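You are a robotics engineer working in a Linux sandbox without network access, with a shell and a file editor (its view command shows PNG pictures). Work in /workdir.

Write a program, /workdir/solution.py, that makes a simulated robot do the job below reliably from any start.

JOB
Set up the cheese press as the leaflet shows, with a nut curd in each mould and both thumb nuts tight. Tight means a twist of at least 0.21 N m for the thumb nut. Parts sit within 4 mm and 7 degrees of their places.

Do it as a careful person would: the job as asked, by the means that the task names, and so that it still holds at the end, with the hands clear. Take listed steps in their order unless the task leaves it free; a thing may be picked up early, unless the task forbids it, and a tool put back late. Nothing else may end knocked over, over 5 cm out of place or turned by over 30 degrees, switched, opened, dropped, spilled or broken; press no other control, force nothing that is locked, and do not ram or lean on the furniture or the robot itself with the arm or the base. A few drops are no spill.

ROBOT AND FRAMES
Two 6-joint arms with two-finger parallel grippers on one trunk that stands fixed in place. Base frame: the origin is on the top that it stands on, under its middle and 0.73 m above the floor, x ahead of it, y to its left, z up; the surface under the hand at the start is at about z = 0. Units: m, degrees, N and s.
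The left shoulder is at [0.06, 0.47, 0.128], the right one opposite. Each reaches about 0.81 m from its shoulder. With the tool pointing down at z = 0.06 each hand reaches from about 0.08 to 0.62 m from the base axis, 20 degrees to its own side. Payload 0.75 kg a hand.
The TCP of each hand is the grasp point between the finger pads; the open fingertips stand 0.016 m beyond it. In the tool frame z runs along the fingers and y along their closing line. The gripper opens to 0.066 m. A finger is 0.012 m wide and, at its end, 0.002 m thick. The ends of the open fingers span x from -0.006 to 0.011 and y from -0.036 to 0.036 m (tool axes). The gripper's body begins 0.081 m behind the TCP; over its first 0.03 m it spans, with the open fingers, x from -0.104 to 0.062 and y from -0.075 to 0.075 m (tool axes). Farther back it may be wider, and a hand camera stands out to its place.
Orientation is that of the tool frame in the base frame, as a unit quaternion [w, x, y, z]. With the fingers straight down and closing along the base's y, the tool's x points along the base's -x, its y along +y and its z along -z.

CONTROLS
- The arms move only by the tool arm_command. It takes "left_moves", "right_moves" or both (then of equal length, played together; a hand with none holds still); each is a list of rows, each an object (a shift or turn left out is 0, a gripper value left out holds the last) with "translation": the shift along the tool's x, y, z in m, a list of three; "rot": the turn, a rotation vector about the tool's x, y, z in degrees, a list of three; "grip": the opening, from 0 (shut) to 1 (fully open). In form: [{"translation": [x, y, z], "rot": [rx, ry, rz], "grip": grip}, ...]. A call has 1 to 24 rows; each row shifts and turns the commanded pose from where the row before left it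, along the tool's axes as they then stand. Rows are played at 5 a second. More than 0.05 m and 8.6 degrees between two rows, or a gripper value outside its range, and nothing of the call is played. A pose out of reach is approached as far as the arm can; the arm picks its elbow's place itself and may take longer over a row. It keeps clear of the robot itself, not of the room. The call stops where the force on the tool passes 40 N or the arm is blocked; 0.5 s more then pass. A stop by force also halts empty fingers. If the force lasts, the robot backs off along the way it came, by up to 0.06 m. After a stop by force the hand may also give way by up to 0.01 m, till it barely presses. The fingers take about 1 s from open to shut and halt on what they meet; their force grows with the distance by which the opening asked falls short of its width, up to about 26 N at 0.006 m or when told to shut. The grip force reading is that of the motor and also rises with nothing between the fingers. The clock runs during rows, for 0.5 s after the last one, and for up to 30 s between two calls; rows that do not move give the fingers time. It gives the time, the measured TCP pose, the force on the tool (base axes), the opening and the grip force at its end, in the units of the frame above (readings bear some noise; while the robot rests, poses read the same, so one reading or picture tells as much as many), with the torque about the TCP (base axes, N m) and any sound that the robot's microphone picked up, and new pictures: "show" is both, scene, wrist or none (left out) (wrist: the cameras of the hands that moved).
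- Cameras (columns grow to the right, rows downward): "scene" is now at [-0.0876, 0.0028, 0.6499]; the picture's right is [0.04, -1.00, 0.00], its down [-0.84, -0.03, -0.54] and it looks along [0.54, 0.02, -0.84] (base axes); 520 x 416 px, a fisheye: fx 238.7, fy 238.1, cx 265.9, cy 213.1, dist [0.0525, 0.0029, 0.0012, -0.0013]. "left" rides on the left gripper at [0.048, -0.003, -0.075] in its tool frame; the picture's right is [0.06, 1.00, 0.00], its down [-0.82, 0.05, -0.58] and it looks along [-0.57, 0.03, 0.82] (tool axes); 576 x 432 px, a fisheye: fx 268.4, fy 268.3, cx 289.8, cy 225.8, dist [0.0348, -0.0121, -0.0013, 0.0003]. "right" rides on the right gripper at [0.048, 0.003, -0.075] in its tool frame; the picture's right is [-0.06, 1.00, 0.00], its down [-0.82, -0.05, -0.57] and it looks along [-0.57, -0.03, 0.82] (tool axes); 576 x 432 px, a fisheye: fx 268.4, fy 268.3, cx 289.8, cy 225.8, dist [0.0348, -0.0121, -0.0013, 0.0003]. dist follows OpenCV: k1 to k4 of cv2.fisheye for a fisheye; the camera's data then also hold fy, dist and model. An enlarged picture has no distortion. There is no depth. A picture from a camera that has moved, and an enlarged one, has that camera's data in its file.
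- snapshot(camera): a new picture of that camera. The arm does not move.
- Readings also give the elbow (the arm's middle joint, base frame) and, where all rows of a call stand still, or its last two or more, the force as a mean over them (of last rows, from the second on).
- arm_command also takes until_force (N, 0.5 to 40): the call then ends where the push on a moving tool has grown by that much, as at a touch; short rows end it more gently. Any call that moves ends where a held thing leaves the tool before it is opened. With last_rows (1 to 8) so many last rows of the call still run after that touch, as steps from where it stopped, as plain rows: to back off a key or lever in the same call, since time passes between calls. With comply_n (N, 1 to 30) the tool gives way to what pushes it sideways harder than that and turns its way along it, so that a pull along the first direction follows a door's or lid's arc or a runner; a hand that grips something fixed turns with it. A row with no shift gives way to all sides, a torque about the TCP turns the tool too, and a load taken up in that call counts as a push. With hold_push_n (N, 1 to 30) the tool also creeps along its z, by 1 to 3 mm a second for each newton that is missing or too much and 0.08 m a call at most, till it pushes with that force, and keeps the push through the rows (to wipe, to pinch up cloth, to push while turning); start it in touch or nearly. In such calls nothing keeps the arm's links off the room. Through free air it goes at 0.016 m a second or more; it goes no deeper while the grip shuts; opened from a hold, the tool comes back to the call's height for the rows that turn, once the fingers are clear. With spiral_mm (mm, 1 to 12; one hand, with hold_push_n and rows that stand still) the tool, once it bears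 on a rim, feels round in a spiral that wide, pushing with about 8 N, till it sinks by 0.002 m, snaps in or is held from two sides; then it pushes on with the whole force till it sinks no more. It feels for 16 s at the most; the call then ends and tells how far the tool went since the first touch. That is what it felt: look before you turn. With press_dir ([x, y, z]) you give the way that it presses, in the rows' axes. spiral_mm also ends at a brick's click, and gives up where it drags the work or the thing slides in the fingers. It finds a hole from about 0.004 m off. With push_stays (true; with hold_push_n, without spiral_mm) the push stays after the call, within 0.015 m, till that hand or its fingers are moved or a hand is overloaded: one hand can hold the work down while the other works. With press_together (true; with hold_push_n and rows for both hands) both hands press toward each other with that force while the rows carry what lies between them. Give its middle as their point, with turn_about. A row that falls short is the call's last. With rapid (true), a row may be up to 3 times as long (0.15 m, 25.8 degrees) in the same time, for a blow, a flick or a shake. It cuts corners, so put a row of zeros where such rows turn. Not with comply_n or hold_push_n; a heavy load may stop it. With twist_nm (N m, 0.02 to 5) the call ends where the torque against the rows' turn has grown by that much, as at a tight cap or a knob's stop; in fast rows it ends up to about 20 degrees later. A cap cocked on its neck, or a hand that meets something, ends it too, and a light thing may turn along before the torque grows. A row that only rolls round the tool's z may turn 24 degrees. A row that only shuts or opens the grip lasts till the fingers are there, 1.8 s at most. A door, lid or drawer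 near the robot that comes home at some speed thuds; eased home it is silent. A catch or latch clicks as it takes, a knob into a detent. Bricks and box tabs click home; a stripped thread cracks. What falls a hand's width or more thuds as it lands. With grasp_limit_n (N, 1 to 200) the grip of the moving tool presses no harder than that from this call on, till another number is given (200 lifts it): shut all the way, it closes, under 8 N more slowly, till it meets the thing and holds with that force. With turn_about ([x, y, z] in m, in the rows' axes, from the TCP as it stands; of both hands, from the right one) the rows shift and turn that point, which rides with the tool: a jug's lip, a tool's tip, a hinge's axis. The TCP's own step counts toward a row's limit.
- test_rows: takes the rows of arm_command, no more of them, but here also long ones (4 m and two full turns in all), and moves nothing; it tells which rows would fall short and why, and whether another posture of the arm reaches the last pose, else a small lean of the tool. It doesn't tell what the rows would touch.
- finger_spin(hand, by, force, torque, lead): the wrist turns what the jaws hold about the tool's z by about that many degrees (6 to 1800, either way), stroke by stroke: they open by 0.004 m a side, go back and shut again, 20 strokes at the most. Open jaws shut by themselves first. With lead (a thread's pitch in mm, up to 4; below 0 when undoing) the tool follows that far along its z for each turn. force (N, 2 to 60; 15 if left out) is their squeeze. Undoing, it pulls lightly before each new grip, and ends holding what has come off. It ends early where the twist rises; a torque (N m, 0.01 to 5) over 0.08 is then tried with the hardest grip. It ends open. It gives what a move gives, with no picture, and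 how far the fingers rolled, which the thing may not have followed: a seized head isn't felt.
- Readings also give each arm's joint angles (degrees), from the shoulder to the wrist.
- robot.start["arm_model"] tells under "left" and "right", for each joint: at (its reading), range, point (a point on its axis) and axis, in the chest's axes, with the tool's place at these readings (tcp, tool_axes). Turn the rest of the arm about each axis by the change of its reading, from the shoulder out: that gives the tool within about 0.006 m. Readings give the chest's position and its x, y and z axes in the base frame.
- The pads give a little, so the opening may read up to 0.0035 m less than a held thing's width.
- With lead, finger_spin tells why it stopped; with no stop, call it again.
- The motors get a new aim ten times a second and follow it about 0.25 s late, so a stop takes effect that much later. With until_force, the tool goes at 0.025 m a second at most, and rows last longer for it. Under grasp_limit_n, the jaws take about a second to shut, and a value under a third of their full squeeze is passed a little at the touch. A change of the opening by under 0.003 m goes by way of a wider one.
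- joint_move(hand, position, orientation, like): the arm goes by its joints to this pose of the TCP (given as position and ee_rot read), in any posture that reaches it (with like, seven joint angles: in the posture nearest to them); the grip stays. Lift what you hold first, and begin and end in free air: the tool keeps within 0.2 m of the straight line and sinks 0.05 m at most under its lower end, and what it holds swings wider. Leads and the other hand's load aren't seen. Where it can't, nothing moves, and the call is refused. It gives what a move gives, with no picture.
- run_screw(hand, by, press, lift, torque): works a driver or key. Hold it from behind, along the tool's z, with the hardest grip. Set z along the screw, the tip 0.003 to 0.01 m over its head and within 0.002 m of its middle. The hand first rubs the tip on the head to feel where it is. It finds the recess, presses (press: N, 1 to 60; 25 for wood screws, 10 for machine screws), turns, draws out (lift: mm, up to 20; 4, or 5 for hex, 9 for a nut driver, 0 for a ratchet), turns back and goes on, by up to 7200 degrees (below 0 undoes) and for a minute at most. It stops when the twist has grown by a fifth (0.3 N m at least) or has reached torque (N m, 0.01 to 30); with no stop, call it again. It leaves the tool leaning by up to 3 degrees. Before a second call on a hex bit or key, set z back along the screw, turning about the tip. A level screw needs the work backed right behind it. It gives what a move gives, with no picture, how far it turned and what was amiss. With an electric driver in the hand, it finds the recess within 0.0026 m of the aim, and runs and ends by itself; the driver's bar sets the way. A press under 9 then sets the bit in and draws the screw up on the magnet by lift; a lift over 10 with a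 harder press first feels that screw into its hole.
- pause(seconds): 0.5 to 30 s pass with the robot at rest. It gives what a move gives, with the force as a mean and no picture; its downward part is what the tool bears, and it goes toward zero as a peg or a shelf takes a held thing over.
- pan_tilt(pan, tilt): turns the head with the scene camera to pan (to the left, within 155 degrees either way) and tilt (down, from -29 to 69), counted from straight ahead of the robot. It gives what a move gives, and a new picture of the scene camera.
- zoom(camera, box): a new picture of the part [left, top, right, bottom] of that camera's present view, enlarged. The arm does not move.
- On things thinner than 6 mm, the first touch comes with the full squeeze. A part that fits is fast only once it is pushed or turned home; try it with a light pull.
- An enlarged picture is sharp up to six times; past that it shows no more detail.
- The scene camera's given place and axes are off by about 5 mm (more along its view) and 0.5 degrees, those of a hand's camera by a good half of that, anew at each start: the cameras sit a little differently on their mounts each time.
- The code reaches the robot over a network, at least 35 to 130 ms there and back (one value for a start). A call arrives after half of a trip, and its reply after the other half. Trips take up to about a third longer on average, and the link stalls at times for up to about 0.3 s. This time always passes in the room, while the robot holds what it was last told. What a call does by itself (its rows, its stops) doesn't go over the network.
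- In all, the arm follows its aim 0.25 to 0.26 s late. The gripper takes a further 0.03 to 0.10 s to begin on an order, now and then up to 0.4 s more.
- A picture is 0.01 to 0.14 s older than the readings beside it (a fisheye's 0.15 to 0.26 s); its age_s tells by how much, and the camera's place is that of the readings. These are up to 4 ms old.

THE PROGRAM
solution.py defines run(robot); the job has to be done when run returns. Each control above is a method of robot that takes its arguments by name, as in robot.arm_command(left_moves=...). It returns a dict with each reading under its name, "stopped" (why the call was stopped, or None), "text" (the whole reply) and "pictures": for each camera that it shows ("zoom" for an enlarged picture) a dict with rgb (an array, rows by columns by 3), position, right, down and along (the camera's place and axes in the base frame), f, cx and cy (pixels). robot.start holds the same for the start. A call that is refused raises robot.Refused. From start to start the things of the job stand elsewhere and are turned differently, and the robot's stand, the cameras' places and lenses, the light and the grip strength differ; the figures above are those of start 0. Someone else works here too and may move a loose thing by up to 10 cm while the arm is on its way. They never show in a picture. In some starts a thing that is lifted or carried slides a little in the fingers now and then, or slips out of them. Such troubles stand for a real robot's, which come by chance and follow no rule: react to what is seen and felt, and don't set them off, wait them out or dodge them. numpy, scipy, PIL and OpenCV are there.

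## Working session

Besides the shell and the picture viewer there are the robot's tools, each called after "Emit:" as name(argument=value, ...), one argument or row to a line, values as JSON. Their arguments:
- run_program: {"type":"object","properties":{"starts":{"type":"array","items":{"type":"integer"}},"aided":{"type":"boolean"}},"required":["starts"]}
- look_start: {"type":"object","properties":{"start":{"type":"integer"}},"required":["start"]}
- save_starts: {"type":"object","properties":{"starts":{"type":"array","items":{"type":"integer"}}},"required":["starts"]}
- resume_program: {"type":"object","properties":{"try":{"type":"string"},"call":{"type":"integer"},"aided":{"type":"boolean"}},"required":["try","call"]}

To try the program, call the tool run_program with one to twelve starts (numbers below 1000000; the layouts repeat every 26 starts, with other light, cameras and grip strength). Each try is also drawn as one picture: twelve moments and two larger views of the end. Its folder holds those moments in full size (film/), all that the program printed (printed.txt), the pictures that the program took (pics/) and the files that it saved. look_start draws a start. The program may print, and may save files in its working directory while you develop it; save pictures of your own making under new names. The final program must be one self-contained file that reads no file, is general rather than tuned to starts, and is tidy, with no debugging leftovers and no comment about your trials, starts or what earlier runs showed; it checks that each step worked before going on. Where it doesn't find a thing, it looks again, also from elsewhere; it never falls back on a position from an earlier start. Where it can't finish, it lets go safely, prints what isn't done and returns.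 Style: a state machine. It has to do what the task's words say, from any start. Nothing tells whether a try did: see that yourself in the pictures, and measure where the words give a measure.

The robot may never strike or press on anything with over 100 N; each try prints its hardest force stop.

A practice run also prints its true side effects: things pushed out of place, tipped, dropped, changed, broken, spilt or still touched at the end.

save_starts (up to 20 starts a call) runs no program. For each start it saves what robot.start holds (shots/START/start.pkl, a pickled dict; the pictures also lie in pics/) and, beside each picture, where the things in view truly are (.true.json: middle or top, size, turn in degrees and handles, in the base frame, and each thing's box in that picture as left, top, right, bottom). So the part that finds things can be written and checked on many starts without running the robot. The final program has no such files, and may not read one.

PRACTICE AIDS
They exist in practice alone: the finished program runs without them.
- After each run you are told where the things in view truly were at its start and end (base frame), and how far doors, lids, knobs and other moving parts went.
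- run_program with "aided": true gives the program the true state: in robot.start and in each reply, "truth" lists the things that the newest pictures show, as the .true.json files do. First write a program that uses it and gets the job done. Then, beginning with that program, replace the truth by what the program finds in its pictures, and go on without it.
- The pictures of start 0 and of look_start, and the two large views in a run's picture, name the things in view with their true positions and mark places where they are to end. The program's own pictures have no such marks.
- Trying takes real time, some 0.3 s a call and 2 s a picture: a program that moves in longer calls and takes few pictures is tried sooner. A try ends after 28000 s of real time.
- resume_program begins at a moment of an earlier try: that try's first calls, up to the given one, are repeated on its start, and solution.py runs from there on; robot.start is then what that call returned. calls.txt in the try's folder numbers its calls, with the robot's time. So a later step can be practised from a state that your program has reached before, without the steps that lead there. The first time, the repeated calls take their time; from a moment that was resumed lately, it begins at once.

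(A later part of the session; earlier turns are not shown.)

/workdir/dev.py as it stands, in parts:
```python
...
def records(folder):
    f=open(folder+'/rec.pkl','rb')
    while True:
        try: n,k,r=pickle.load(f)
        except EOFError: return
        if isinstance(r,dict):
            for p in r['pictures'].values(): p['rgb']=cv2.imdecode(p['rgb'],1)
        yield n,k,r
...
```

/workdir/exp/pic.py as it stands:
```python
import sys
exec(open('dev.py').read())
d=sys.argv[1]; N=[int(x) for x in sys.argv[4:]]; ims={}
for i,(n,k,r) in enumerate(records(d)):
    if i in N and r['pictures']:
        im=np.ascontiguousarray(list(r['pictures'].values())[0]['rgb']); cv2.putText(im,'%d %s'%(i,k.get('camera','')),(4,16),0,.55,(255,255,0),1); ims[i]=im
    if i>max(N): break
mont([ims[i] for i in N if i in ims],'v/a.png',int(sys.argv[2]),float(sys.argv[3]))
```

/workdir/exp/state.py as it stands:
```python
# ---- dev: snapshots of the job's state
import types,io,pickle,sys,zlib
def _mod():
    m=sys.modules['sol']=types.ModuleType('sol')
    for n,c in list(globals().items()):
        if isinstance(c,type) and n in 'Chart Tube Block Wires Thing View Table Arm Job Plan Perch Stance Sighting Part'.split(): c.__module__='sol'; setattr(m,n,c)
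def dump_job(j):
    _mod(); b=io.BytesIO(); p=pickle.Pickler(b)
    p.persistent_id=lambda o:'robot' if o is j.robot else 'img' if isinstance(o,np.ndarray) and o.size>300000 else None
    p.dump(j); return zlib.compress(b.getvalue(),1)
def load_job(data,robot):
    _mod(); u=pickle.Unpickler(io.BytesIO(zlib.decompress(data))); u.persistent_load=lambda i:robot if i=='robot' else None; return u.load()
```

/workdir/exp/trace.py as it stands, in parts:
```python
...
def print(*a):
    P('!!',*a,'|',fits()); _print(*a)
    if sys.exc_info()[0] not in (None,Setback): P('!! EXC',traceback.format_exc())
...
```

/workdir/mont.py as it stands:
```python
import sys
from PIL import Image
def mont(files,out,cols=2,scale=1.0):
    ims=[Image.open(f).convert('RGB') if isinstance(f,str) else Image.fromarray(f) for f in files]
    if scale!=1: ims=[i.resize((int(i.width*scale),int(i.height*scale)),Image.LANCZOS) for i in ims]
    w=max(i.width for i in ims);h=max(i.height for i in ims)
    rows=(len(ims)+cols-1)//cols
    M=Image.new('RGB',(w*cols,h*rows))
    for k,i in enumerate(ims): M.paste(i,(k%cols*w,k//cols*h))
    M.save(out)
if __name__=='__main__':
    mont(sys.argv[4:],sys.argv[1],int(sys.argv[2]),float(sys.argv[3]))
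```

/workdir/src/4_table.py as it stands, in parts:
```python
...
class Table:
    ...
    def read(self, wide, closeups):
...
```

Emit:
run_program(
  starts=[66,92,118,25,156,157,158,159,160,161,162,163],
)

```text
start 66: the program ran to its end; ended at 368 s after 162 calls; force stops 0; side effects: none; picture: runs/044_start66/film.png
truly, at the start (base frame, m): press base middle [0.164, 0.152, 0.079], turned -89.0 degrees; drain disc middle [0.206, -0.116, 0.015], turned -17.0 degrees; drain disc middle [0.301, -0.317, 0.015], turned -91.0 degrees; cheese mould middle [0.507, 0.312, 0.035], turned -137.0 degrees; cheese mould middle [0.484, -0.238, 0.035], turned 2.0 degrees; nut curd middle [0.397, 0.279, 0.024], turned -33.0 degrees; nut curd middle [0.176, -0.341, 0.02], turned 147.0 degrees; wooden follower middle [0.322, 0.262, 0.028], turned 109.0 degrees; wooden follower middle [0.267, -0.207, 0.028], turned -50.0 degrees; press spring middle [0.225, 0.318, 0.022], turned -59.0 degrees; press spring middle [0.283, -0.016, 0.022], turned 7.0 degrees; cross bar middle [0.405, 0.015, 0.016], turned -100.0 degrees; thumb nut middle [0.291, 0.36, 0.012], turned 147.0 degrees; thumb nut middle [0.507, -0.316, 0.018], turned 134.0 degrees; red cloth middle [0.339, -0.514, 0.005], its own corners [[0.474, -0.444, 0.001], [0.467, -0.589, 0.001], [0.217, -0.615, 0.001], [0.209, -0.478, 0.001]], 56% lying open; cream cloth middle [0.357, 0.5, 0.009], its own corners [[0.234, 0.405, 0.001], [0.241, 0.556, 0.001], [0.479, 0.6, 0.001], [0.478, 0.44, 0.001]], 43% lying open
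truly, at the end (base frame, m): press base middle [0.164, 0.152, 0.079], turned -89.0 degrees; drain disc middle [0.173, 0.111, 0.027], turned -21.0 degrees; drain disc middle [0.301, -0.317, 0.015], turned -91.0 degrees; cheese mould middle [0.507, 0.312, 0.035], turned -137.0 degrees; cheese mould middle [0.484, -0.238, 0.035], turned 2.0 degrees; nut curd middle [0.397, 0.279, 0.024], turned -33.0 degrees; nut curd middle [0.176, -0.341, 0.02], turned 147.0 degrees; wooden follower middle [0.322, 0.262, 0.028], turned 109.0 degrees; wooden follower middle [0.267, -0.207, 0.028], turned -50.0 degrees; press spring middle [0.225, 0.318, 0.022], turned -58.0 degrees; press spring middle [0.283, -0.016, 0.022], turned 7.0 degrees; cross bar middle [0.405, 0.015, 0.016], turned -100.0 degrees; thumb nut middle [0.291, 0.361, 0.012], turned 147.0 degrees; thumb nut middle [0.507, -0.316, 0.018], turned 134.0 degrees; cream cloth middle [0.357, 0.5, 0.009], its own corners [[0.234, 0.405, 0.001], [0.241, 0.556, 0.001], [0.479, 0.6, 0.001], [0.478, 0.44, 0.001]], 43% lying open; red cloth middle [0.339, -0.514, 0.005], its own corners [[0.474, -0.444, 0.001], [0.467, -0.589, 0.001], [0.217, -0.615, 0.001], [0.209, -0.478, 0.001]], 56% lying open
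Setback in reach: the fingers do not come down round the disc
Setback in reach: the fingers do not come down round the disc
Setback in reach: the fingers do not come down round the disc
Setback in reach: the fingers do not come down round the disc
Setback in reach: the fingers do not come down round the disc
Not done: 1 x disc to be put on the press; 2 x mould to be put on the press; 2 x curd to be put on the press; 2 x follower to be put on the press; 1 x bar to be put on the press; 2 x spring to be put on the press; 2 x nut to be put on the press; 2 x nut to be tightened

start 92: the program ran to its end; ended at 1549 s after 1058 calls; force stops 0; side effects: none; picture: runs/044_start92/film.png
truly, at the start (base frame, m): press base middle [0.164, 0.152, 0.079], turned -89.0 degrees; drain disc middle [0.206, -0.116, 0.015], turned -17.0 degrees; drain disc middle [0.301, -0.317, 0.015], turned -91.0 degrees; cheese mould middle [0.507, 0.312, 0.035], turned -137.0 degrees; cheese mould middle [0.484, -0.238, 0.035], turned 2.0 degrees; nut curd middle [0.397, 0.279, 0.024], turned -33.0 degrees; nut curd middle [0.176, -0.341, 0.02], turned 147.0 degrees; wooden follower middle [0.322, 0.262, 0.028], turned 109.0 degrees; wooden follower middle [0.267, -0.207, 0.028], turned -50.0 degrees; press spring middle [0.225, 0.318, 0.022], turned -59.0 degrees; press spring middle [0.283, -0.016, 0.022], turned 7.0 degrees; cross bar middle [0.405, 0.015, 0.016], turned -100.0 degrees; thumb nut middle [0.291, 0.36, 0.012], turned 147.0 degrees; thumb nut middle [0.507, -0.316, 0.018], turned 134.0 degrees; red cloth middle [0.339, -0.514, 0.005], its own corners [[0.474, -0.444, 0.001], [0.467, -0.589, 0.001], [0.217, -0.615, 0.001], [0.209, -0.478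, 0.001]], 56% lying open; cream cloth middle [0.357, 0.5, 0.009], its own corners [[0.234, 0.405, 0.001], [0.241, 0.556, 0.001], [0.479, 0.6, 0.001], [0.478, 0.44, 0.001]], 43% lying open
truly, at the end (base frame, m): press base middle [0.164, 0.152, 0.079], turned -89.0 degrees; cheese mould middle [0.168, 0.111, 0.047], turned -111.0 degrees; cheese mould middle [0.166, 0.194, 0.047], turned -77.0 degrees; wooden follower middle [0.161, 0.194, 0.077], turned 130.0 degrees; wooden follower middle [0.162, 0.111, 0.077], turned 167.0 degrees; press spring middle [0.155, 0.251, 0.118], turned -98.0 degrees; press spring middle [0.158, 0.052, 0.119], turned 60.0 degrees; cross bar middle [0.16, 0.151, 0.101], turned -89.0 degrees; thumb nut middle [0.153, 0.252, 0.138], turned 56.0 degrees; thumb nut middle [0.157, 0.052, 0.139], turned 150.0 degrees; cream cloth middle [0.357, 0.5, 0.009], its own corners [[0.234, 0.405, 0.001], [0.241, 0.556, 0.001], [0.479, 0.6, 0.001], [0.478, 0.44, 0.001]], 43% lying open; red cloth middle [0.339, -0.514, 0.005], its own corners [[0.474, -0.444, 0.001], [0.467, -0.589, 0.001], [0.217, -0.615, 0.001], [0.209, -0.478, 0.001]], 56% lying open; green prep board middle [0.35, -0.01, 0.005], turned -90.0 degrees
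The press is set up and both thumb nuts are tight.

start 118: the program ran to its end; ended at 1610 s after 1148 calls; force stops 0; side effects: none; picture: runs/044_start118/film.png
truly, at the start (base frame, m): press base middle [0.164, 0.152, 0.079], turned -89.0 degrees; drain disc middle [0.206, -0.116, 0.015], turned -17.0 degrees; drain disc middle [0.301, -0.317, 0.015], turned -91.0 degrees; cheese mould middle [0.507, 0.312, 0.035], turned -137.0 degrees; cheese mould middle [0.484, -0.238, 0.035], turned 2.0 degrees; nut curd middle [0.397, 0.279, 0.024], turned -33.0 degrees; nut curd middle [0.176, -0.341, 0.02], turned 147.0 degrees; wooden follower middle [0.322, 0.262, 0.028], turned 109.0 degrees; wooden follower middle [0.267, -0.207, 0.028], turned -50.0 degrees; press spring middle [0.225, 0.318, 0.022], turned -59.0 degrees; press spring middle [0.283, -0.016, 0.022], turned 7.0 degrees; cross bar middle [0.405, 0.015, 0.016], turned -100.0 degrees; thumb nut middle [0.291, 0.36, 0.012], turned 147.0 degrees; thumb nut middle [0.507, -0.316, 0.018], turned 134.0 degrees; red cloth middle [0.339, -0.514, 0.005], its own corners [[0.474, -0.444, 0.001], [0.467, -0.589, 0.001], [0.217, -0.615, 0.001], [0.209, -0.478, 0.001]], 56% lying open; cream cloth middle [0.357, 0.5, 0.009], its own corners [[0.234, 0.405, 0.001], [0.241, 0.556, 0.001], [0.479, 0.6, 0.001], [0.478, 0.44, 0.001]], 43% lying open
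truly, at the end (base frame, m): press base middle [0.164, 0.153, 0.079], turned -89.0 degrees; cheese mould middle [0.168, 0.111, 0.046], turned -105.0 degrees; cheese mould middle [0.167, 0.194, 0.046], turned -106.0 degrees; wooden follower middle [0.161, 0.194, 0.077], turned 131.0 degrees; wooden follower middle [0.162, 0.111, 0.077], turned 170.0 degrees; press spring middle [0.155, 0.252, 0.118], turned -99.0 degrees; press spring middle [0.159, 0.052, 0.119], turned 58.0 degrees; cross bar middle [0.16, 0.152, 0.101], turned -89.0 degrees; thumb nut middle [0.153, 0.252, 0.138], turned 31.0 degrees; thumb nut middle [0.157, 0.052, 0.139], turned 158.0 degrees; cream cloth middle [0.357, 0.5, 0.009], its own corners [[0.234, 0.405, 0.001], [0.241, 0.556, 0.001], [0.479, 0.6, 0.001], [0.478, 0.44, 0.001]], 43% lying open; red cloth middle [0.339, -0.514, 0.005], its own corners [[0.474, -0.444, 0.001], [0.467, -0.589, 0.001], [0.217, -0.615, 0.001], [0.209, -0.478, 0.001]], 56% lying open; green prep board middle [0.35, -0.01, 0.005], turned -90.0 degrees
Setback in reach: the mould is no longer where it was
Not done: a nut is tight before it is down

start 25: the program ran to its end; ended at 1282 s after 878 calls; force stops 0; side effects: none; picture: runs/044_start25/film.png
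truly, at the start (base frame, m): press base middle [0.342, -0.061, 0.083], turned 94.0 degrees; drain disc middle [0.561, 0.254, 0.005], turned 114.0 degrees; drain disc middle [0.479, -0.354, 0.015], turned -163.0 degrees; cheese mould middle [0.253, 0.291, 0.035], turned -177.0 degrees; cheese mould middle [0.44, -0.25, 0.035], turned -90.0 degrees; nut curd middle [0.202, 0.012, 0.024], turned 76.0 degrees; nut curd middle [0.358, -0.32, 0.024], turned -10.0 degrees; wooden follower middle [0.166, 0.198, 0.023], turned 62.0 degrees; wooden follower middle [0.178, -0.112, 0.025], turned 15.0 degrees; press spring middle [0.162, 0.129, 0.012], turned -67.0 degrees; press spring middle [0.477, 0.009, 0.022], turned 43.0 degrees; cross bar middle [0.425, -0.06, 0.016], turned -90.0 degrees; thumb nut middle [0.35, 0.108, 0.018], turned -177.0 degrees; thumb nut middle [0.173, -0.212, 0.008], turned 53.0 degrees; green prep board middle [0.35, -0.06, 0.005], turned -90.0 degrees; leaflet middle [0.634, -0.047, 0.133], turned -90.0 degrees
truly, at the end (base frame, m): press base middle [0.345, -0.058, 0.083], turned 92.0 degrees; cheese mould middle [0.345, -0.1, 0.051], turned 125.0 degrees; cheese mould middle [0.343, -0.018, 0.051], turned -109.0 degrees; wooden follower middle [0.343, -0.019, 0.082], turned 164.0 degrees; wooden follower middle [0.346, -0.1, 0.082], turned 77.0 degrees; press spring middle [0.339, 0.042, 0.124], turned -76.0 degrees; press spring middle [0.348, -0.158, 0.124], turned 67.0 degrees; cross bar middle [0.344, -0.058, 0.106], turned -88.0 degrees; thumb nut middle [0.34, 0.042, 0.144], turned 175.0 degrees; thumb nut middle [0.349, -0.158, 0.144], turned 178.0 degrees; cream cloth middle [0.357, 0.45, 0.009], its own corners [[0.234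, 0.355, 0.001], [0.241, 0.506, 0.001], [0.479, 0.55, 0.001], [0.478, 0.39, 0.001]], 43% lying open; red cloth middle [0.339, -0.564, 0.005], its own corners [[0.474, -0.494, 0.001], [0.467, -0.639, 0.001], [0.217, -0.665, 0.001], [0.209, -0.528, 0.001]], 56% lying open; green prep board middle [0.35, -0.06, 0.005], turned -90.0 degrees
The press is set up and both thumb nuts are tight.

start 156: the program ran to its end; ended at 1347 s after 923 calls; force stops 0; side effects: none; picture: runs/044_start156/film.png
truly, at the start (base frame, m): press base middle [0.244, -0.188, 0.083], turned -100.0 degrees; drain disc middle [0.209, 0.179, 0.015], turned 125.0 degrees; drain disc middle [0.31, -0.369, 0.015], turned 46.0 degrees; cheese mould middle [0.418, 0.256, 0.035], turned -14.0 degrees; cheese mould middle [0.527, -0.401, 0.025], turned 159.0 degrees; nut curd middle [0.294, 0.003, 0.024], turned -63.0 degrees; nut curd middle [0.204, -0.019, 0.024], turned -178.0 degrees; wooden follower middle [0.373, 0.183, 0.028], turned 84.0 degrees; wooden follower middle [0.207, -0.44, 0.028], turned -165.0 degrees; press spring middle [0.459, -0.044, 0.022], turned 65.0 degrees; press spring middle [0.398, -0.402, 0.022], turned 111.0 degrees; cross bar middle [0.41, -0.067, 0.016], turned 91.0 degrees; thumb nut middle [0.311, 0.247, 0.018], turned -25.0 degrees; thumb nut middle [0.34, -0.474, 0.01], turned -155.0 degrees; green prep board middle [0.342, -0.102, 0.005], turned -91.0 degrees; leaflet middle [0.624, -0.084, 0.133], turned -90.0 degrees
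truly, at the end (base frame, m): press base middle [0.244, -0.188, 0.083], turned -100.0 degrees; cheese mould middle [0.237, -0.229, 0.051], turned 17.0 degrees; cheese mould middle [0.251, -0.148, 0.051], turned 119.0 degrees; wooden follower middle [0.25, -0.147, 0.082], turned 143.0 degrees; wooden follower middle [0.238, -0.23, 0.082], turned -125.0 degrees; press spring middle [0.227, -0.286, 0.124], turned -36.0 degrees; press spring middle [0.261, -0.09, 0.124], turned 80.0 degrees; cross bar middle [0.244, -0.188, 0.106], turned 80.0 degrees; thumb nut middle [0.227, -0.287, 0.144], turned 125.0 degrees; thumb nut middle [0.261, -0.09, 0.144], turned 36.0 degrees; cream cloth middle [0.357, 0.4, 0.009], its own corners [[0.234, 0.305, 0.001], [0.241, 0.456, 0.001], [0.479, 0.5, 0.001], [0.478, 0.34, 0.001]], 43% lying open; red cloth middle [0.339, -0.614, 0.005], its own corners [[0.474, -0.544, 0.001], [0.467, -0.689, 0.001], [0.217, -0.715, 0.001], [0.209, -0.578, 0.001]], 56% lying open; green prep board middle [0.342, -0.101, 0.005], turned -91.0 degrees
The press is set up and both thumb nuts are tight.

start 157: the program ran to its end; ended at 1263 s after 952 calls; force stops 0; side effects: none; picture: runs/044_start157/film.png
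truly, at the start (base frame, m): press base middle [0.347, -0.128, 0.083], turned 90.0 degrees; drain disc middle [0.385, 0.216, 0.015], turned 28.0 degrees; drain disc middle [0.45, -0.435, 0.015], turned 107.0 degrees; cheese mould middle [0.178, 0.028, 0.032], turned 0.0 degrees; cheese mould middle [0.164, -0.258, 0.03], turned -70.0 degrees; nut curd middle [0.179, 0.202, 0.021], turned 90.0 degrees; nut curd middle [0.243, -0.096, 0.024], turned -71.0 degrees; wooden follower middle [0.482, 0.007, 0.028], turned 0.0 degrees; wooden follower middle [0.289, -0.478, 0.026], turned 109.0 degrees; press spring middle [0.324, 0.198, 0.022], turned -58.0 degrees; press spring middle [0.48, -0.292, 0.022], turned -156.0 degrees; cross bar middle [0.425, -0.11, 0.016], turned -90.0 degrees; thumb nut middle [0.273, 0.248, 0.018], turned 138.0 degrees; thumb nut middle [0.546, -0.385, 0.008], turned 5.0 degrees; green prep board middle [0.35, -0.11, 0.005], turned -90.0 degrees; cream cloth middle [0.357, 0.4, 0.009], its own corners [[0.234, 0.305, 0.001], [0.241, 0.456, 0.001], [0.479, 0.501, 0.001], [0.478, 0.34, 0.001]], 43% lying open
truly, at the end (base frame, m): press base middle [0.345, -0.127, 0.083], turned 91.0 degrees; cheese mould middle [0.343, -0.084, 0.051], turned 58.0 degrees; cheese mould middle [0.346, -0.169, 0.051], turned -52.0 degrees; wooden follower middle [0.343, -0.085, 0.082], turned -167.0 degrees; wooden follower middle [0.347, -0.168, 0.082], turned 79.0 degrees; press spring middle [0.342, -0.027, 0.124], turned -36.0 degrees; press spring middle [0.345, -0.225, 0.124], turned 176.0 degrees; cross bar middle [0.344, -0.127, 0.106], turned -89.0 degrees; thumb nut middle [0.343, -0.027, 0.144], turned 91.0 degrees; thumb nut middle [0.346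, -0.227, 0.144], turned 41.0 degrees; cream cloth middle [0.357, 0.4, 0.009], its own corners [[0.234, 0.305, 0.001], [0.241, 0.456, 0.001], [0.479, 0.501, 0.001], [0.478, 0.34, 0.001]], 43% lying open; red cloth middle [0.34, -0.614, 0.005], its own corners [[0.475, -0.544, 0.001], [0.468, -0.689, 0.001], [0.217, -0.715, 0.001], [0.21, -0.578, 0.001]], 56% lying open; green prep board middle [0.35, -0.11, 0.005], turned -90.0 degrees; leaflet middle [0.623, -0.11, 0.133], turned -90.0 degrees
Setback in reach: the mould is no longer where it was
The press is set up and both thumb nuts are tight.

start 158: the program ran to its end; ended at 1172 s after 964 calls; force stops 0; side effects: none; picture: runs/044_start158/film.png
truly, at the start (base frame, m): press base middle [0.298, -0.059, 0.083], turned -91.0 degrees; drain disc middle [0.136, 0.12, 0.005], turned 21.0 degrees; drain disc middle [0.282, -0.338, 0.015], turned 115.0 degrees; cheese mould middle [0.429, 0.157, 0.035], turned 109.0 degrees; cheese mould middle [0.405, -0.406, 0.035], turned 124.0 degrees; nut curd middle [0.349, 0.226, 0.024], turned 14.0 degrees; nut curd middle [0.172, -0.125, 0.021], turned 62.0 degrees; wooden follower middle [0.282, 0.274, 0.028], turned 172.0 degrees; wooden follower middle [0.205, -0.304, 0.028], turned -14.0 degrees; press spring middle [0.289, 0.141, 0.022], turned -127.0 degrees; press spring middle [0.163, -0.016, 0.008], turned -91.0 degrees; cross bar middle [0.418, -0.062, 0.016], turned -91.0 degrees; thumb nut middle [0.497, 0.291, 0.018], turned -75.0 degrees; thumb nut middle [0.47, -0.141, 0.018], turned -3.0 degrees; green prep board middle [0.343, -0.06, 0.005], turned -91.0 degrees; cream cloth middle [0.357, 0.45, 0.009], its own corners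 [[0.234, 0.355, 0.001], [0.241, 0.506, 0.001], [0.479, 0.551, 0.001], [0.478, 0.39, 0.001]], 43% lying open
truly, at the end (base frame, m): press base middle [0.299, -0.059, 0.083], turned -92.0 degrees; cheese mould middle [0.299, -0.1, 0.051], turned 107.0 degrees; cheese mould middle [0.3, -0.016, 0.051], turned 113.0 degrees; wooden follower middle [0.3, -0.015, 0.082], turned -180.0 degrees; wooden follower middle [0.299, -0.1, 0.082], turned -16.0 degrees; press spring middle [0.301, 0.04, 0.124], turned -126.0 degrees; press spring middle [0.296, -0.16, 0.124], turned -69.0 degrees; cross bar middle [0.3, -0.059, 0.106], turned -92.0 degrees; thumb nut middle [0.303, 0.041, 0.144], turned -167.0 degrees; thumb nut middle [0.296, -0.159, 0.144], turned 66.0 degrees; cream cloth middle [0.357, 0.45, 0.009], its own corners [[0.234, 0.355, 0.001], [0.241, 0.506, 0.001], [0.479, 0.551, 0.001], [0.478, 0.39, 0.001]], 43% lying open; red cloth middle [0.34, -0.564, 0.005], its own corners [[0.475, -0.494, 0.001], [0.468, -0.639, 0.001], [0.217, -0.665, 0.001], [0.21, -0.528, 0.001]], 56% lying open; green prep board middle [0.343, -0.06, 0.005], turned -91.0 degrees
Setback in reach: the disc is no longer where it was
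The press is set up and both thumb nuts are tight.

start 159: the program ran to its end; ended at 1487 s after 1144 calls; force stops 0; side effects: none; picture: runs/044_start159/film.png
truly, at the start (base frame, m): press base middle [0.238, -0.126, 0.082], turned -170.0 degrees; drain disc middle [0.17, 0.196, 0.01], turned 22.0 degrees; drain disc middle [0.394, -0.349, 0.015], turned 82.0 degrees; cheese mould middle [0.507, 0.353, 0.031], turned -165.0 degrees; cheese mould middle [0.262, 0.021, 0.035], turned -171.0 degrees; nut curd middle [0.36, 0.223, 0.024], turned 135.0 degrees; nut curd middle [0.249, -0.387, 0.02], turned 81.0 degrees; wooden follower middle [0.394, 0.364, 0.024], turned 175.0 degrees; wooden follower middle [0.165, 0.016, 0.018], turned 149.0 degrees; press spring middle [0.171, 0.25, 0.008], turned -90.0 degrees; press spring middle [0.502, -0.08, 0.022], turned 76.0 degrees; cross bar middle [0.463, 0.083, 0.016], turned 98.0 degrees; thumb nut middle [0.286, 0.314, 0.018], turned -92.0 degrees; thumb nut middle [0.377, -0.287, 0.018], turned -122.0 degrees; green prep board middle [0.35, -0.01, 0.005], turned -90.0 degrees; leaflet middle [0.635, -0.012, 0.133], turned -90.0 degrees
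truly, at the end (base frame, m): press base middle [0.239, -0.125, 0.082], turned -171.0 degrees; cheese mould middle [0.197, -0.131, 0.049], turned 39.0 degrees; cheese mould middle [0.282, -0.12, 0.05], turned -173.0 degrees; wooden follower middle [0.282, -0.119, 0.081], turned -137.0 degrees; wooden follower middle [0.196, -0.131, 0.08], turned 157.0 degrees; press spring middle [0.337, -0.109, 0.124], turned 97.0 degrees; press spring middle [0.14, -0.141, 0.121], turned 25.0 degrees; cross bar middle [0.238, -0.125, 0.104], turned -171.0 degrees; thumb nut middle [0.337, -0.11, 0.144], turned -168.0 degrees; thumb nut middle [0.139, -0.141, 0.141], turned -43.0 degrees; red cloth middle [0.34, -0.514, 0.005], its own corners [[0.475, -0.444, 0.001], [0.468, -0.589, 0.001], [0.217, -0.615, 0.001], [0.21, -0.478, 0.001]], 56% lying open; cream cloth middle [0.357, 0.5, 0.009], its own corners [[0.234, 0.405, 0.001], [0.241, 0.556, 0.001], [0.479, 0.601, 0.001], [0.478, 0.44, 0.001]], 43% lying open
Setback in reach: the nut is no longer where it was
Setback in survey: the press base is not to be seen
Setback in survey: the press base is not to be seen
Setback in survey: the press base is not to be seen
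Setback in survey: the press base is not to be seen
Setback in survey: the press base is not to be seen
Setback in survey: the press base is not to be seen
Setback in survey: the press base is not to be seen
Not done: 1 x nut to be put on the press

start 160: the program ran to its end; ended at 1105 s after 795 calls; force stops 0; side effects: none; picture: runs/044_start160/film.png
truly, at the start (base frame, m): press base middle [0.305, -0.06, 0.083], turned -90.0 degrees; drain disc middle [0.204, 0.262, 0.015], turned 158.0 degrees; drain disc middle [0.271, -0.344, 0.015], turned 12.0 degrees; cheese mould middle [0.341, 0.288, 0.035], turned 168.0 degrees; cheese mould middle [0.509, -0.428, 0.03], turned -102.0 degrees; nut curd middle [0.421, 0.059, 0.024], turned 28.0 degrees; nut curd middle [0.178, -0.091, 0.021], turned -79.0 degrees; wooden follower middle [0.489, 0.228, 0.028], turned -167.0 degrees; wooden follower middle [0.191, -0.364, 0.028], turned -153.0 degrees; press spring middle [0.167, 0.027, 0.012], turned 131.0 degrees; press spring middle [0.392, -0.417, 0.022], turned -158.0 degrees; cross bar middle [0.42, -0.171, 0.016], turned -105.0 degrees; thumb nut middle [0.262, 0.106, 0.018], turned 71.0 degrees; thumb nut middle [0.242, -0.248, 0.018], turned -91.0 degrees; green prep board middle [0.35, -0.06, 0.005], turned -90.0 degrees; leaflet middle [0.623, -0.06, 0.133], turned -90.0 degrees
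truly, at the end (base frame, m): press base middle [0.305, -0.06, 0.083], turned -90.0 degrees; cheese mould middle [0.304, -0.102, 0.051], turned 156.0 degrees; cheese mould middle [0.304, -0.016, 0.051], turned -160.0 degrees; wooden follower middle [0.305, -0.016, 0.082], turned -138.0 degrees; wooden follower middle [0.305, -0.103, 0.082], turned -143.0 degrees; press spring middle [0.304, 0.041, 0.124], turned 121.0 degrees; press spring middle [0.306, -0.159, 0.124], turned -168.0 degrees; cross bar middle [0.305, -0.06, 0.106], turned -90.0 degrees; thumb nut middle [0.305, 0.04, 0.144], turned 171.0 degrees; thumb nut middle [0.305, -0.16, 0.144], turned -5.0 degrees; cream cloth middle [0.357, 0.45, 0.009], its own corners [[0.234, 0.355, 0.001], [0.241, 0.506, 0.001], [0.479, 0.551, 0.001], [0.478, 0.39, 0.001]], 43% lying open; red cloth middle [0.34, -0.564, 0.005], its own corners [[0.475, -0.494, 0.001], [0.468, -0.639, 0.001], [0.217, -0.665, 0.001], [0.21, -0.528, 0.001]], 56% lying open; green prep board middle [0.35, -0.06, 0.005], turned -90.0 degrees
The press is set up and both thumb nuts are tight.

start 161: the program ran to its end; ended at 1176 s after 952 calls; force stops 0; side effects: none; picture: runs/044_start161/film.png
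truly, at the start (base frame, m): press base middle [0.305, -0.01, 0.083], turned -90.0 degrees; drain disc middle [0.192, 0.267, 0.015], turned 69.0 degrees; drain disc middle [0.194, -0.296, 0.015], turned 54.0 degrees; cheese mould middle [0.171, 0.165, 0.031], turned -23.0 degrees; cheese mould middle [0.192, -0.069, 0.035], turned -1.0 degrees; nut curd middle [0.43, 0.163, 0.024], turned -95.0 degrees; nut curd middle [0.435, -0.368, 0.024], turned 165.0 degrees; wooden follower middle [0.352, 0.294, 0.028], turned -120.0 degrees; wooden follower middle [0.281, -0.24, 0.028], turned -75.0 degrees; press spring middle [0.258, 0.363, 0.012], turned 88.0 degrees; press spring middle [0.269, -0.296, 0.022], turned 2.0 degrees; cross bar middle [0.425, -0.01, 0.016], turned -90.0 degrees; thumb nut middle [0.506, 0.329, 0.018], turned 129.0 degrees; thumb nut middle [0.491, -0.049, 0.018], turned 52.0 degrees; green prep board middle [0.35, -0.01, 0.005], turned -90.0 degrees; leaflet middle [0.623, -0.01, 0.133], turned -90.0 degrees
truly, at the end (base frame, m): press base middle [0.306, -0.01, 0.083], turned -90.0 degrees; cheese mould middle [0.307, 0.032, 0.051], turned -154.0 degrees; cheese mould middle [0.305, -0.052, 0.051], turned -97.0 degrees; wooden follower middle [0.308, 0.031, 0.082], turned -110.0 degrees; wooden follower middle [0.306, -0.052, 0.082], turned -76.0 degrees; press spring middle [0.306, 0.091, 0.124], turned 87.0 degrees; press spring middle [0.306, -0.109, 0.124], turned -3.0 degrees; cross bar middle [0.306, -0.011, 0.106], turned -90.0 degrees; thumb nut middle [0.306, 0.09, 0.144], turned 29.0 degrees; thumb nut middle [0.305, -0.11, 0.144], turned 169.0 degrees; cream cloth middle [0.357, 0.5, 0.009], its own corners [[0.234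, 0.405, 0.001], [0.241, 0.556, 0.001], [0.479, 0.601, 0.001], [0.478, 0.44, 0.001]], 43% lying open; red cloth middle [0.34, -0.514, 0.005], its own corners [[0.475, -0.444, 0.001], [0.468, -0.589, 0.001], [0.217, -0.615, 0.001], [0.21, -0.478, 0.001]], 56% lying open; green prep board middle [0.35, -0.01, 0.005], turned -90.0 degrees
The press is set up and both thumb nuts are tight.

start 162: the program ran to its end; ended at 1149 s after 820 calls; force stops 0; side effects: none; picture: runs/044_start162/film.png
truly, at the start (base frame, m): press base middle [0.283, 0.055, 0.083], turned -80.0 degrees; drain disc middle [0.179, 0.285, 0.012], turned 142.0 degrees; drain disc middle [0.178, -0.282, 0.012], turned 86.0 degrees; cheese mould middle [0.299, 0.283, 0.035], turned 89.0 degrees; cheese mould middle [0.536, -0.343, 0.03], turned -31.0 degrees; nut curd middle [0.161, 0.178, 0.014], turned -145.0 degrees; nut curd middle [0.158, -0.101, 0.014], turned 153.0 degrees; wooden follower middle [0.395, 0.152, 0.028], turned -88.0 degrees; wooden follower middle [0.43, -0.265, 0.028], turned -27.0 degrees; press spring middle [0.338, 0.369, 0.012], turned 130.0 degrees; press spring middle [0.309, -0.178, 0.022], turned -59.0 degrees; cross bar middle [0.425, -0.01, 0.016], turned -90.0 degrees; thumb nut middle [0.498, 0.325, 0.018], turned -4.0 degrees; thumb nut middle [0.347, -0.124, 0.018], turned 86.0 degrees; red cloth middle [0.339, -0.514, 0.005], its own corners [[0.474, -0.444, 0.001], [0.467, -0.589, 0.001], [0.217, -0.615, 0.001], [0.209, -0.478, 0.001]], 56% lying open; cream cloth middle [0.357, 0.5, 0.009], its own corners [[0.234, 0.405, 0.001], [0.241, 0.556, 0.001], [0.479, 0.6, 0.001], [0.478, 0.44, 0.001]], 43% lying open
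truly, at the end (base frame, m): press base middle [0.284, 0.055, 0.083], turned -80.0 degrees; cheese mould middle [0.29, 0.013, 0.051], turned 109.0 degrees; cheese mould middle [0.276, 0.096, 0.051], turned 36.0 degrees; wooden follower middle [0.276, 0.096, 0.082], turned -69.0 degrees; wooden follower middle [0.29, 0.013, 0.082], turned -37.0 degrees; press spring middle [0.266, 0.152, 0.124], turned 142.0 degrees; press spring middle [0.301, -0.043, 0.124], turned -50.0 degrees; cross bar middle [0.284, 0.054, 0.106], turned -80.0 degrees; thumb nut middle [0.267, 0.153, 0.144], turned -106.0 degrees; thumb nut middle [0.302, -0.044, 0.144], turned -163.0 degrees; cream cloth middle [0.357, 0.5, 0.009], its own corners [[0.234, 0.405, 0.001], [0.241, 0.556, 0.001], [0.479, 0.6, 0.001], [0.478, 0.44, 0.001]], 43% lying open; red cloth middle [0.339, -0.514, 0.005], its own corners [[0.474, -0.444, 0.001], [0.467, -0.589, 0.001], [0.217, -0.615, 0.001], [0.209, -0.478, 0.001]], 56% lying open; green prep board middle [0.35, -0.01, 0.005], turned -90.0 degrees
Setback in reach: the disc is no longer where it was
The press is set up and both thumb nuts are tight.

start 163: the program ran to its end; ended at 1332 s after 958 calls; force stops 0; side effects: none; picture: runs/044_start163/film.png
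truly, at the start (base frame, m): press base middle [0.293, -0.146, 0.083], turned 41.0 degrees; drain disc middle [0.405, 0.06, 0.015], turned 45.0 degrees; drain disc middle [0.184, -0.319, 0.013], turned -155.0 degrees; cheese mould middle [0.166, 0.056, 0.03], turned 74.0 degrees; cheese mould middle [0.375, -0.37, 0.035], turned 134.0 degrees; nut curd middle [0.523, 0.184, 0.02], turned 78.0 degrees; nut curd middle [0.176, -0.39, 0.02], turned 1.0 degrees; wooden follower middle [0.324, 0.207, 0.028], turned 22.0 degrees; wooden follower middle [0.22, -0.461, 0.028], turned 168.0 degrees; press spring middle [0.405, 0.271, 0.008], turned 2.0 degrees; press spring middle [0.482, -0.327, 0.022], turned -151.0 degrees; cross bar middle [0.477, -0.127, 0.016], turned -100.0 degrees; thumb nut middle [0.178, 0.2, 0.01], turned 25.0 degrees; thumb nut middle [0.462, -0.435, 0.018], turned 69.0 degrees; red cloth middle [0.339, -0.614, 0.005], its own corners [[0.474, -0.544, 0.001], [0.467, -0.689, 0.001], [0.217, -0.715, 0.001], [0.209, -0.578, 0.001]], 56% lying open; green prep board middle [0.35, -0.11, 0.005], turned -90.0 degrees
truly, at the end (base frame, m): press base middle [0.293, -0.146, 0.083], turned 40.0 degrees; cheese mould middle [0.26, -0.174, 0.051], turned -95.0 degrees; cheese mould middle [0.326, -0.12, 0.051], turned 109.0 degrees; wooden follower middle [0.326, -0.119, 0.082], turned 75.0 degrees; wooden follower middle [0.26, -0.173, 0.082], turned -162.0 degrees; press spring middle [0.37, -0.081, 0.124], turned -167.0 degrees; press spring middle [0.218, -0.21, 0.124], turned 141.0 degrees; cross bar middle [0.293, -0.145, 0.106], turned -140.0 degrees; thumb nut middle [0.37, -0.081, 0.144], turned 22.0 degrees; thumb nut middle [0.217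, -0.211, 0.144], turned 86.0 degrees; cream cloth middle [0.357, 0.4, 0.009], its own corners [[0.234, 0.305, 0.001], [0.241, 0.456, 0.001], [0.479, 0.5, 0.001], [0.478, 0.34, 0.001]], 43% lying open; red cloth middle [0.339, -0.614, 0.005], its own corners [[0.474, -0.544, 0.001], [0.467, -0.689, 0.001], [0.217, -0.715, 0.001], [0.209, -0.578, 0.001]], 56% lying open; green prep board middle [0.35, -0.11, 0.005], turned -90.0 degrees; leaflet middle [0.623, -0.11, 0.133], turned -90.0 degrees
Setback in reach: the right arm falls short of its aim
The press is set up and both thumb nuts are tight.
```

```bash
cd /workdir && grep -v "^      \(lower\|align\)" runs/044_start66/log.txt | cut -c1-200 | sed -n '/disc None/,$p' | head -75
```

```text
== disc None right cost 18.7 at [ 293.8 -319.9   10. ] tilt 0 pitch 0 x 3 spot [120.  -42.3   0. ]
[57 111s] reach
   part 60 off [ -4.4   3.2 -52.7] all:0.76/332[4.2,-5.1,-3.2] disc:0.84/88[-0.1,0.2,-0.,] col0.98
   part 62 off [  0.   -0.3 -17.7] all:0.79/278[0.7,-0.1,-0.8] disc:0.81/102[0.,,0.1,-0.2] col0.98
   part 64 off [-0.3 -0.6 -8.7] all:0.83/257[0.5,0.1,-0.4] disc:0.80/105[0.,,0.1,-0.1] col0.98
!! Setback in reach: the fingers do not come down round the disc | 
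[64 151s] recover
[68 158s] survey
   seat set() OK base:0.73/433[-0.,0.,-0.] disc:82/98 c82 [('d-1', -41.7, 0.2, 16.0)]
   map 12 of 12 []
== disc None right cost 18.8 at [ 294.  -320.     9.7] tilt 0 pitch 0 x 3 spot [120.  -42.3   0. ]
[78 162s] reach
   part 81 off [ -1.4   1.  -46.5] all:0.79/266[-0.6,-1.8,-0.3] disc:0.82/96[-0.2,-0.,-0.1] col0.98
   part 83 off [ -0.2   1.4 -17.2] all:0.83/224[0.6,-0.6,-0.1] disc:0.83/103[0.1,0.,-0.2] col0.98
   part 85 off [-0.2  1.4 -8.9] all:0.82/217[0.5,-0.3,-0.6] disc:0.85/106[0.1,0.,-0.3] col0.98
!! Setback in reach: the fingers do not come down round the disc | 
[85 202s] recover
[89 209s] survey
   seat set() OK base:0.73/433[0.,0.,-0.] disc:83/98 c82 [('d-1', -41.7, 0.3, 16.0)]
   map 12 of 12 []
== disc None right cost 18.9 at [ 294.3 -320.2    9.2] tilt 0 pitch 0 x 3 spot [120.  -42.3   0. ]
[99 214s] reach
   part 102 off [  3.4  -1.3 -43.4] all:0.66/378[-1.7,1.8,0.6] disc:0.82/71[-0.3,0.7,-0.,] col0.98
   part 104 off [  1.1   0.2 -16.8] all:0.76/328[0.4,0.2,0.1] disc:0.80/102[0.1,0.1,-0.,] col0.98
   part 106 off [ 0.2 -0.5 -8.8] all:0.76/303[0.2,0.1,-0.3] disc:0.82/104[0.,-0.,-0.] col0.98
!! Setback in reach: the fingers do not come down round the disc | 
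[106 253s] recover
[110 260s] survey
   seat set() OK base:0.73/433[0.,0.,-0.] disc:83/98 c82 [('d-1', -41.7, 0.3, 16.0)]
   map 12 of 12 []
== disc None right cost 19.1 at [ 294.4 -320.2    9.2] tilt 0 pitch 0 x 3 spot [120.  -42.3   0. ]
[120 265s] reach
   part 123 off [ -1.1   1.9 -46.4] all:0.80/292[-0.4,-2.1,-0.4] disc:0.86/95[-0.2,-0.,-0.1] col0.98
   part 125 off [  0.4   1.5 -17.5] all:0.79/287[0.8,-0.6,-0.2] disc:0.86/102[0.1,0.1,-0.1] col0.98
   part 127 off [ 0.4  0.9 -9.1] all:0.77/268[0.2,0.,-0.7] disc:0.86/104[-0.,,0.1,-0.,] col0.98
!! Setback in reach: the fingers do not come down round the disc | 
[127 305s] recover
[131 311s] survey
   seat set() OK base:0.73/434[0.,-0.,-0.] disc:84/98 c76 [('d-1', -41.7, 0.3, 16.0)]
   map 12 of 12 []
== disc None right cost 19.3 at [ 294.6 -320.2    9. ] tilt 0 pitch 0 x 3 spot [120.  -42.3   0. ]
[141 316s] reach
   part 144 off [  3.   -1.5 -44.6] all:0.69/256[-1.9,1.1,0.3] disc:0.89/37[-0.7,0.7,0.,] col0.88
   part 146 off [ -0.7  -0.5 -16.8] all:0.83/248[0.3,-0.1,0.1] disc:0.84/102[0.,0.,0.1] col0.98
   part 148 off [-1.  -0.4 -8.8] all:0.82/248[0.2,0.1,-0.3] disc:0.85/105[-0.,-0.,,0.1] col0.98
!! Setback in reach: the fingers do not come down round the disc | 
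[148 356s] recover
[152 363s] survey
   seat set() OK base:0.73/433[-0.,0.,-0.] disc:83/98 c88 [('d-1', -41.7, 0.3, 16.0)]
   map 12 of 12 []
[162 367s] finish
!! Not done: 1 x disc to be put on the press; 2 x mould to be put on the press; 2 x curd to be put on the press; 2 x follower to be put on the press; 1 x bar to be put on the press; 2 x spring to be p
```

```bash
cd /workdir && grep -E "seat|map|stroke|perch|!!" runs/044_start159/log.txt | cut -c1-260 | tail -42 | head -38; echo; grep -E "seat|map|perch|!!" runs/044_start118/log.txt | cut -c1-200 | tail -12
```

```text
   seat set() OK base:0.73/297[0.,-0.,-0.] nut:75/82 nut:72/86 nut:62/87 nut:56/88 nut:58/86 nut:70/86 c97 spring:65/44 c91 spring:83/14 c73 bar:88/363 c78 follower:88/25 c52 follower:70/28 c80 curd:00/0 c50 curd:00/0 c50 mould:83/129 c97 mould:78/111 c93 disc
   map 1 of 1 [('nut', 209, 4, 18, 0)]
   seat {('nut', 1)} OK base:0.76/280[0.,0.,-0.] nut:82/68 nut:81/68 nut:75/68 nut:67/68 nut:64/68 nut:72/68 c95 nut:70/82 nut:68/87 nut:61/87 nut:56/88 nut:58/86 nut:68/86 c97 spring:69/32 c83 spring:81/14 c64 bar:86/349 c78 follower:84/41 c56 follower:68/39 
   map 0 of 0 []
[881 1135s] perch
== perch ('nut', -1) right stroke 280 lean 1 [  76.4   -1.3  108.    -2.4   74.8 -144.2]
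   stroke 897 280:0.03/27 -280:-0.04/43 tool [-0.2 -0.1  5.3]
   stroke 900 280:0.01/27 -280:0.02/43 tool [ 0.4 -0.1  5.6]
   stroke 903 280:0.07/28 -280:-0.01/42 tool [-0.1 -0.2  5.6]
   stroke 906 280:0.02/27 -280:-0.01/43 tool [-0.2 -0.1  5.7]
   stroke 909 280:0.07/27 -280:-0.01/43 tool [-0.2 -0.4  5.8]
   stroke 912 280:0.06/27 -280:0.00/43 tool [ 0.2 -0.8  6.2]
   stroke 915 272:0.06/28 -272:-0.02/43 tool [0.1 0.2 5.8]
   seat set() OK base:0.75/263[-0.1,-0.1,-0.,] nut:83/66 nut:85/67 nut:75/67 nut:69/67 nut:68/67 nut:77/67 c97 nut:67/70 nut:69/74 nut:60/73 nut:56/73 nut:61/71 nut:63/72 c98 spring:68/34 c67 spring:95/11 c86 bar:80/348 c76 follower:77/30 c47 follower:62/40 c7
   map 0 of 0 []
[928 1224s] perch
== perch ('nut', 1) right stroke 280 lean 1 [  52.9   20.8   77.1   -2.4   83.6 -144.3]
   stroke 943 280:0.09/27 -280:-0.03/43 tool [ 0.8 -0.2  4.3]
   stroke 946 280:0.04/27 -280:0.03/43 tool [ 0.5 -0.1  4.9]
   stroke 949 280:0.07/27 -280:-0.01/43 tool [ 0.2 -0.2  5.1]
   stroke 952 280:0.10/27 -280:0.00/43 tool [ 0.4 -0.1  5.4]
   stroke 955 280:0.06/28 -280:-0.04/43 tool [ 0.6 -0.1  5.9]
   stroke 958 280:0.09/28 -280:0.02/43 tool [ 0.6 -0.3  5.9]
   stroke 961 273:0.03/27 -273:-0.03/43 tool [ 0.6 -0.3  6.6]
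   stroke 987 3:0.05/43 3:0.03/43 3:0.01/43 3:0.00/43 3:0.01/43 3:0.00/43 -18:-0.03/43 18:0.04/27 18:0.05/27 18:0.03/27 18:0.07/27 18:0.07/27 18:0.09/27 18:0.07/27 18:0.05/27 18:0.03/27 18:0.05/27 18:0.04/27 18:0.04/27 18:0.07/27 18:0.02/27 18:0.04/27 18:0.06/
   stroke 996 18:0.12/28 18:0.20/28 13:0.34/28 4:0.28/28 4:0.37/28 3:0.38/28 -60:-0.05/43 tool [ 0.7 -0.7  6. ]
   seat set() OK base:0.78/282[-1.1,-0.1,-0.,] nut:23/54 nut:27/51 nut:30/51 nut:31/53 nut:29/55 nut:27/54 c81 nut:63/67 nut:59/70 nut:54/66 nut:49/68 nut:56/69 nut:61/67 c98 spring:00/0 c46 spring:00/0 c80 bar:69/234 c81 follower:46/33 c31 follower:64/19 c62 
   map 0 of 0 []
[1008 1350s] perch
== perch ('nut', -1) right stroke 280 lean 1 [  76.5   -0.8  108.6   -2.8   73.7 -143.6]
   stroke 1043 3:0.01/47 3:-0.01/47 3:-0.02/47 3:0.05/47 3:0.01/47 3:0.00/47 -18:0.00/47 18:0.17/28 15:0.19/28 13:0.19/28 13:0.20/28 12:0.24/28 9:0.32/28 5:0.25/28 5:0.32/28 5:0.27/28 5:0.28/28 6:0.34/28 4:0.35/28 -108:-0.02/44 tool [ 0.  -0.8  5. ]
   seat set() NOT SEEN {('nut', -1)} base:0.53/199[0.2,0.2,0.,] nut:29/46 nut:28/47 nut:27/45 nut:30/45 nut:31/47 nut:30/47 c66 nut:17/86 nut:17/88 nut:16/87 nut:16/88 nut:18/88 nut:15/86 c25 spring:00/0 c31 follower:18/32 c19 curd:00/0 c50 mould:15/76 c95 dis
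   map 1 of 1 [('base', 241, -111, 84, 0), ('nut', 197, -166, 26, 90)]
!! Setback in reach: the nut is no longer where it was | all:0.43/361[-0.9,-1.7,-2.8] nut:0.16/42[-2.1,0.7,-0.,] col0.26
!! Setback in survey: the press base is not to be seen | base:0.12/193[-0.2,-0.1,-0.,] base:0.44/289[0.1,1.3,-0.,] base:0.56/242[-0.2,-4.5,0.,] base:0.45/288[-2.9,1.3,-0.,] base:0.52/457[0.4,-2.2,-0.1] press:0.29/668[0.5,3.3,0.,] base:0.41/200[-0.5,0.5,-0.,]
!! Setback in survey: the press base is not to be seen | base:0.11/194[0.2,-0.1,-0.,] base:0.59/298[-0.1,-5.1,-0.,] base:0.45/289[0.1,1.5,-0.,] base:0.27/272[-0.9,-5.,-0.,] base:0.54/459[0.5,-0.4,-0.1] press:0.28/668[0.6,3.4,0.,] base:0.44/200[-0.3,0.5,-0.,]
!! Setback in survey: the press base is not to be seen | base:0.11/193[0.1,0.1,0.,] base:0.57/243[1.3,-3.1,0.,] base:0.44/288[-2.9,1.2,-0.,] base:0.45/288[0.,,1.3,-0.,] base:0.54/459[0.7,-1.8,-0.1] press:0.28/668[0.6,3.3,0.,] base:0.43/200[-0.3,0.6,-0.,]
!! Setback in survey: the press base is not to be seen | base:0.12/195[0.1,0.6,-0.,] base:0.57/241[-0.2,-4.5,0.,] base:0.45/288[-2.9,1.2,-0.,] base:0.27/266[-0.4,-5.3,-0.,] base:0.53/458[0.6,-2.,-0.1] press:0.29/668[0.3,3.3,-0.,] base:0.45/199[-0.7,0.5,-0.,]

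== perch ('nut', -1) right stroke 219 lean 9 [ 84.1  37.2  50.6 -10.7  90.1 -77.5]
   seat set() OK base:0.77/296[-0.,0.,0.] nut:70/114 nut:68/112 nut:61/113 nut:57/108 nut:65/112 nut:68/113 c95 nut:61/90 nut:59/90 nut:55/90 nut:57/91 nut:64/86 nut:69/86 c97 spring:75/21 c54 spring:
   map 0 of 0 []
[953 1330s] perch
== perch ('nut', 1) left stroke 80 lean 9 [-73.7 -18.3 126.    8.9  77.  -41.5]
   seat set() OK base:0.75/283[-0.,-0.1,0.,] nut:69/96 nut:74/95 nut:71/99 nut:65/90 nut:58/94 nut:63/93 c94 nut:66/88 nut:62/92 nut:59/92 nut:55/86 nut:57/87 nut:60/87 c97 spring:88/11 c50 spring:89/
   map 0 of 0 []
[1097 1548s] perch
== perch ('nut', -1) right stroke 219 lean 9 [ 84.2  36.4  53.8 -10.6  87.2 -77.3]
   seat set() OK base:0.71/175[-0.1,0.2,0.,] nut:63/81 nut:63/80 nut:54/76 nut:57/74 nut:59/79 nut:58/76 c96 nut:43/74 nut:49/78 nut:46/76 nut:47/76 nut:48/77 nut:45/73 c88 spring:00/2 c57 spring:00/5
   map 0 of 0 []
!! Not done: a nut is tight before it is down | 
```

```bash
cd /workdir && python3 exp/pic.py runs/044_start66 3 1 60 62 64 && python3 - <<'EOF'
exec(open('dev.py').read())
for i,(n,k,r) in enumerate(records('runs/044_start66')):
    if n=='arm_command' and i<70 and 'right_moves' in k: print(i,len(k['right_moves']),k['right_moves'][0].get('grip'),r['right_width'],r['right_wrist_force'],r['right_position'],r['right_joint angles'])
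    if i>70: break
EOF
```

```text
2 16 None 0.0659 [6.5, 0.5, 2.1] [0.3124, -0.3817, 0.2578] [3.4, -21.2, 0.0, 108.6, 21.4, 89.4, -85.9]
58 2 0.9696969696969697 0.0659 [-0.1, 0.4, 0.2] [0.3079, -0.3813, 0.2598] [3.4, -22.3, 0.0, 109.1, 21.7, 89.5, -86.5]
59 16 None 0.0659 [1.0, -0.2, 3.3] [0.3049, -0.3045, 0.0703] [35.4, -4.5, 0.0, 127.2, -2.4, 55.2, -35.3]
61 10 None 0.0659 [0.8, 1.5, 2.8] [0.3064, -0.3099, 0.035] [34.1, -0.1, 0.0, 130.2, -2.2, 48.4, -36.5]
63 5 None 0.065 [-5.6, -2.1, 25.4] [0.3069, -0.3095, 0.0258] [33.8, 1.3, 0.0, 130.8, -1.5, 46.4, -37.0]
65 4 None 0.065 [-4.5, -1.6, 25.5] [0.3069, -0.3095, 0.0258] [33.8, 1.3, 0.0, 130.8, -1.5, 46.3, -37.0]
66 2 1.0 0.0659 [-2.3, -0.8, 1.2] [0.3066, -0.3094, 0.0261] [33.8, 1.2, 0.0, 130.8, -1.5, 46.4, -37.0]
67 7 None 0.0659 [0.5, 1.1, -4.0] [0.3081, -0.3098, 0.0669] [33.6, -3.8, 0.0, 127.2, -1.3, 55.1, -37.6]
68 2 None 0.0659 [0.3, 1.1, 3.6] [0.3085, -0.3103, 0.0656] [33.6, -3.7, 0.0, 127.3, -1.5, 55.0, -37.5]
69 12 None 0.0659 [-0.6, 0.0, 3.2] [0.323, -0.3726, 0.2368] [6.2, -18.9, 0.0, 110.3, 20.1, 85.0, -85.3]
```

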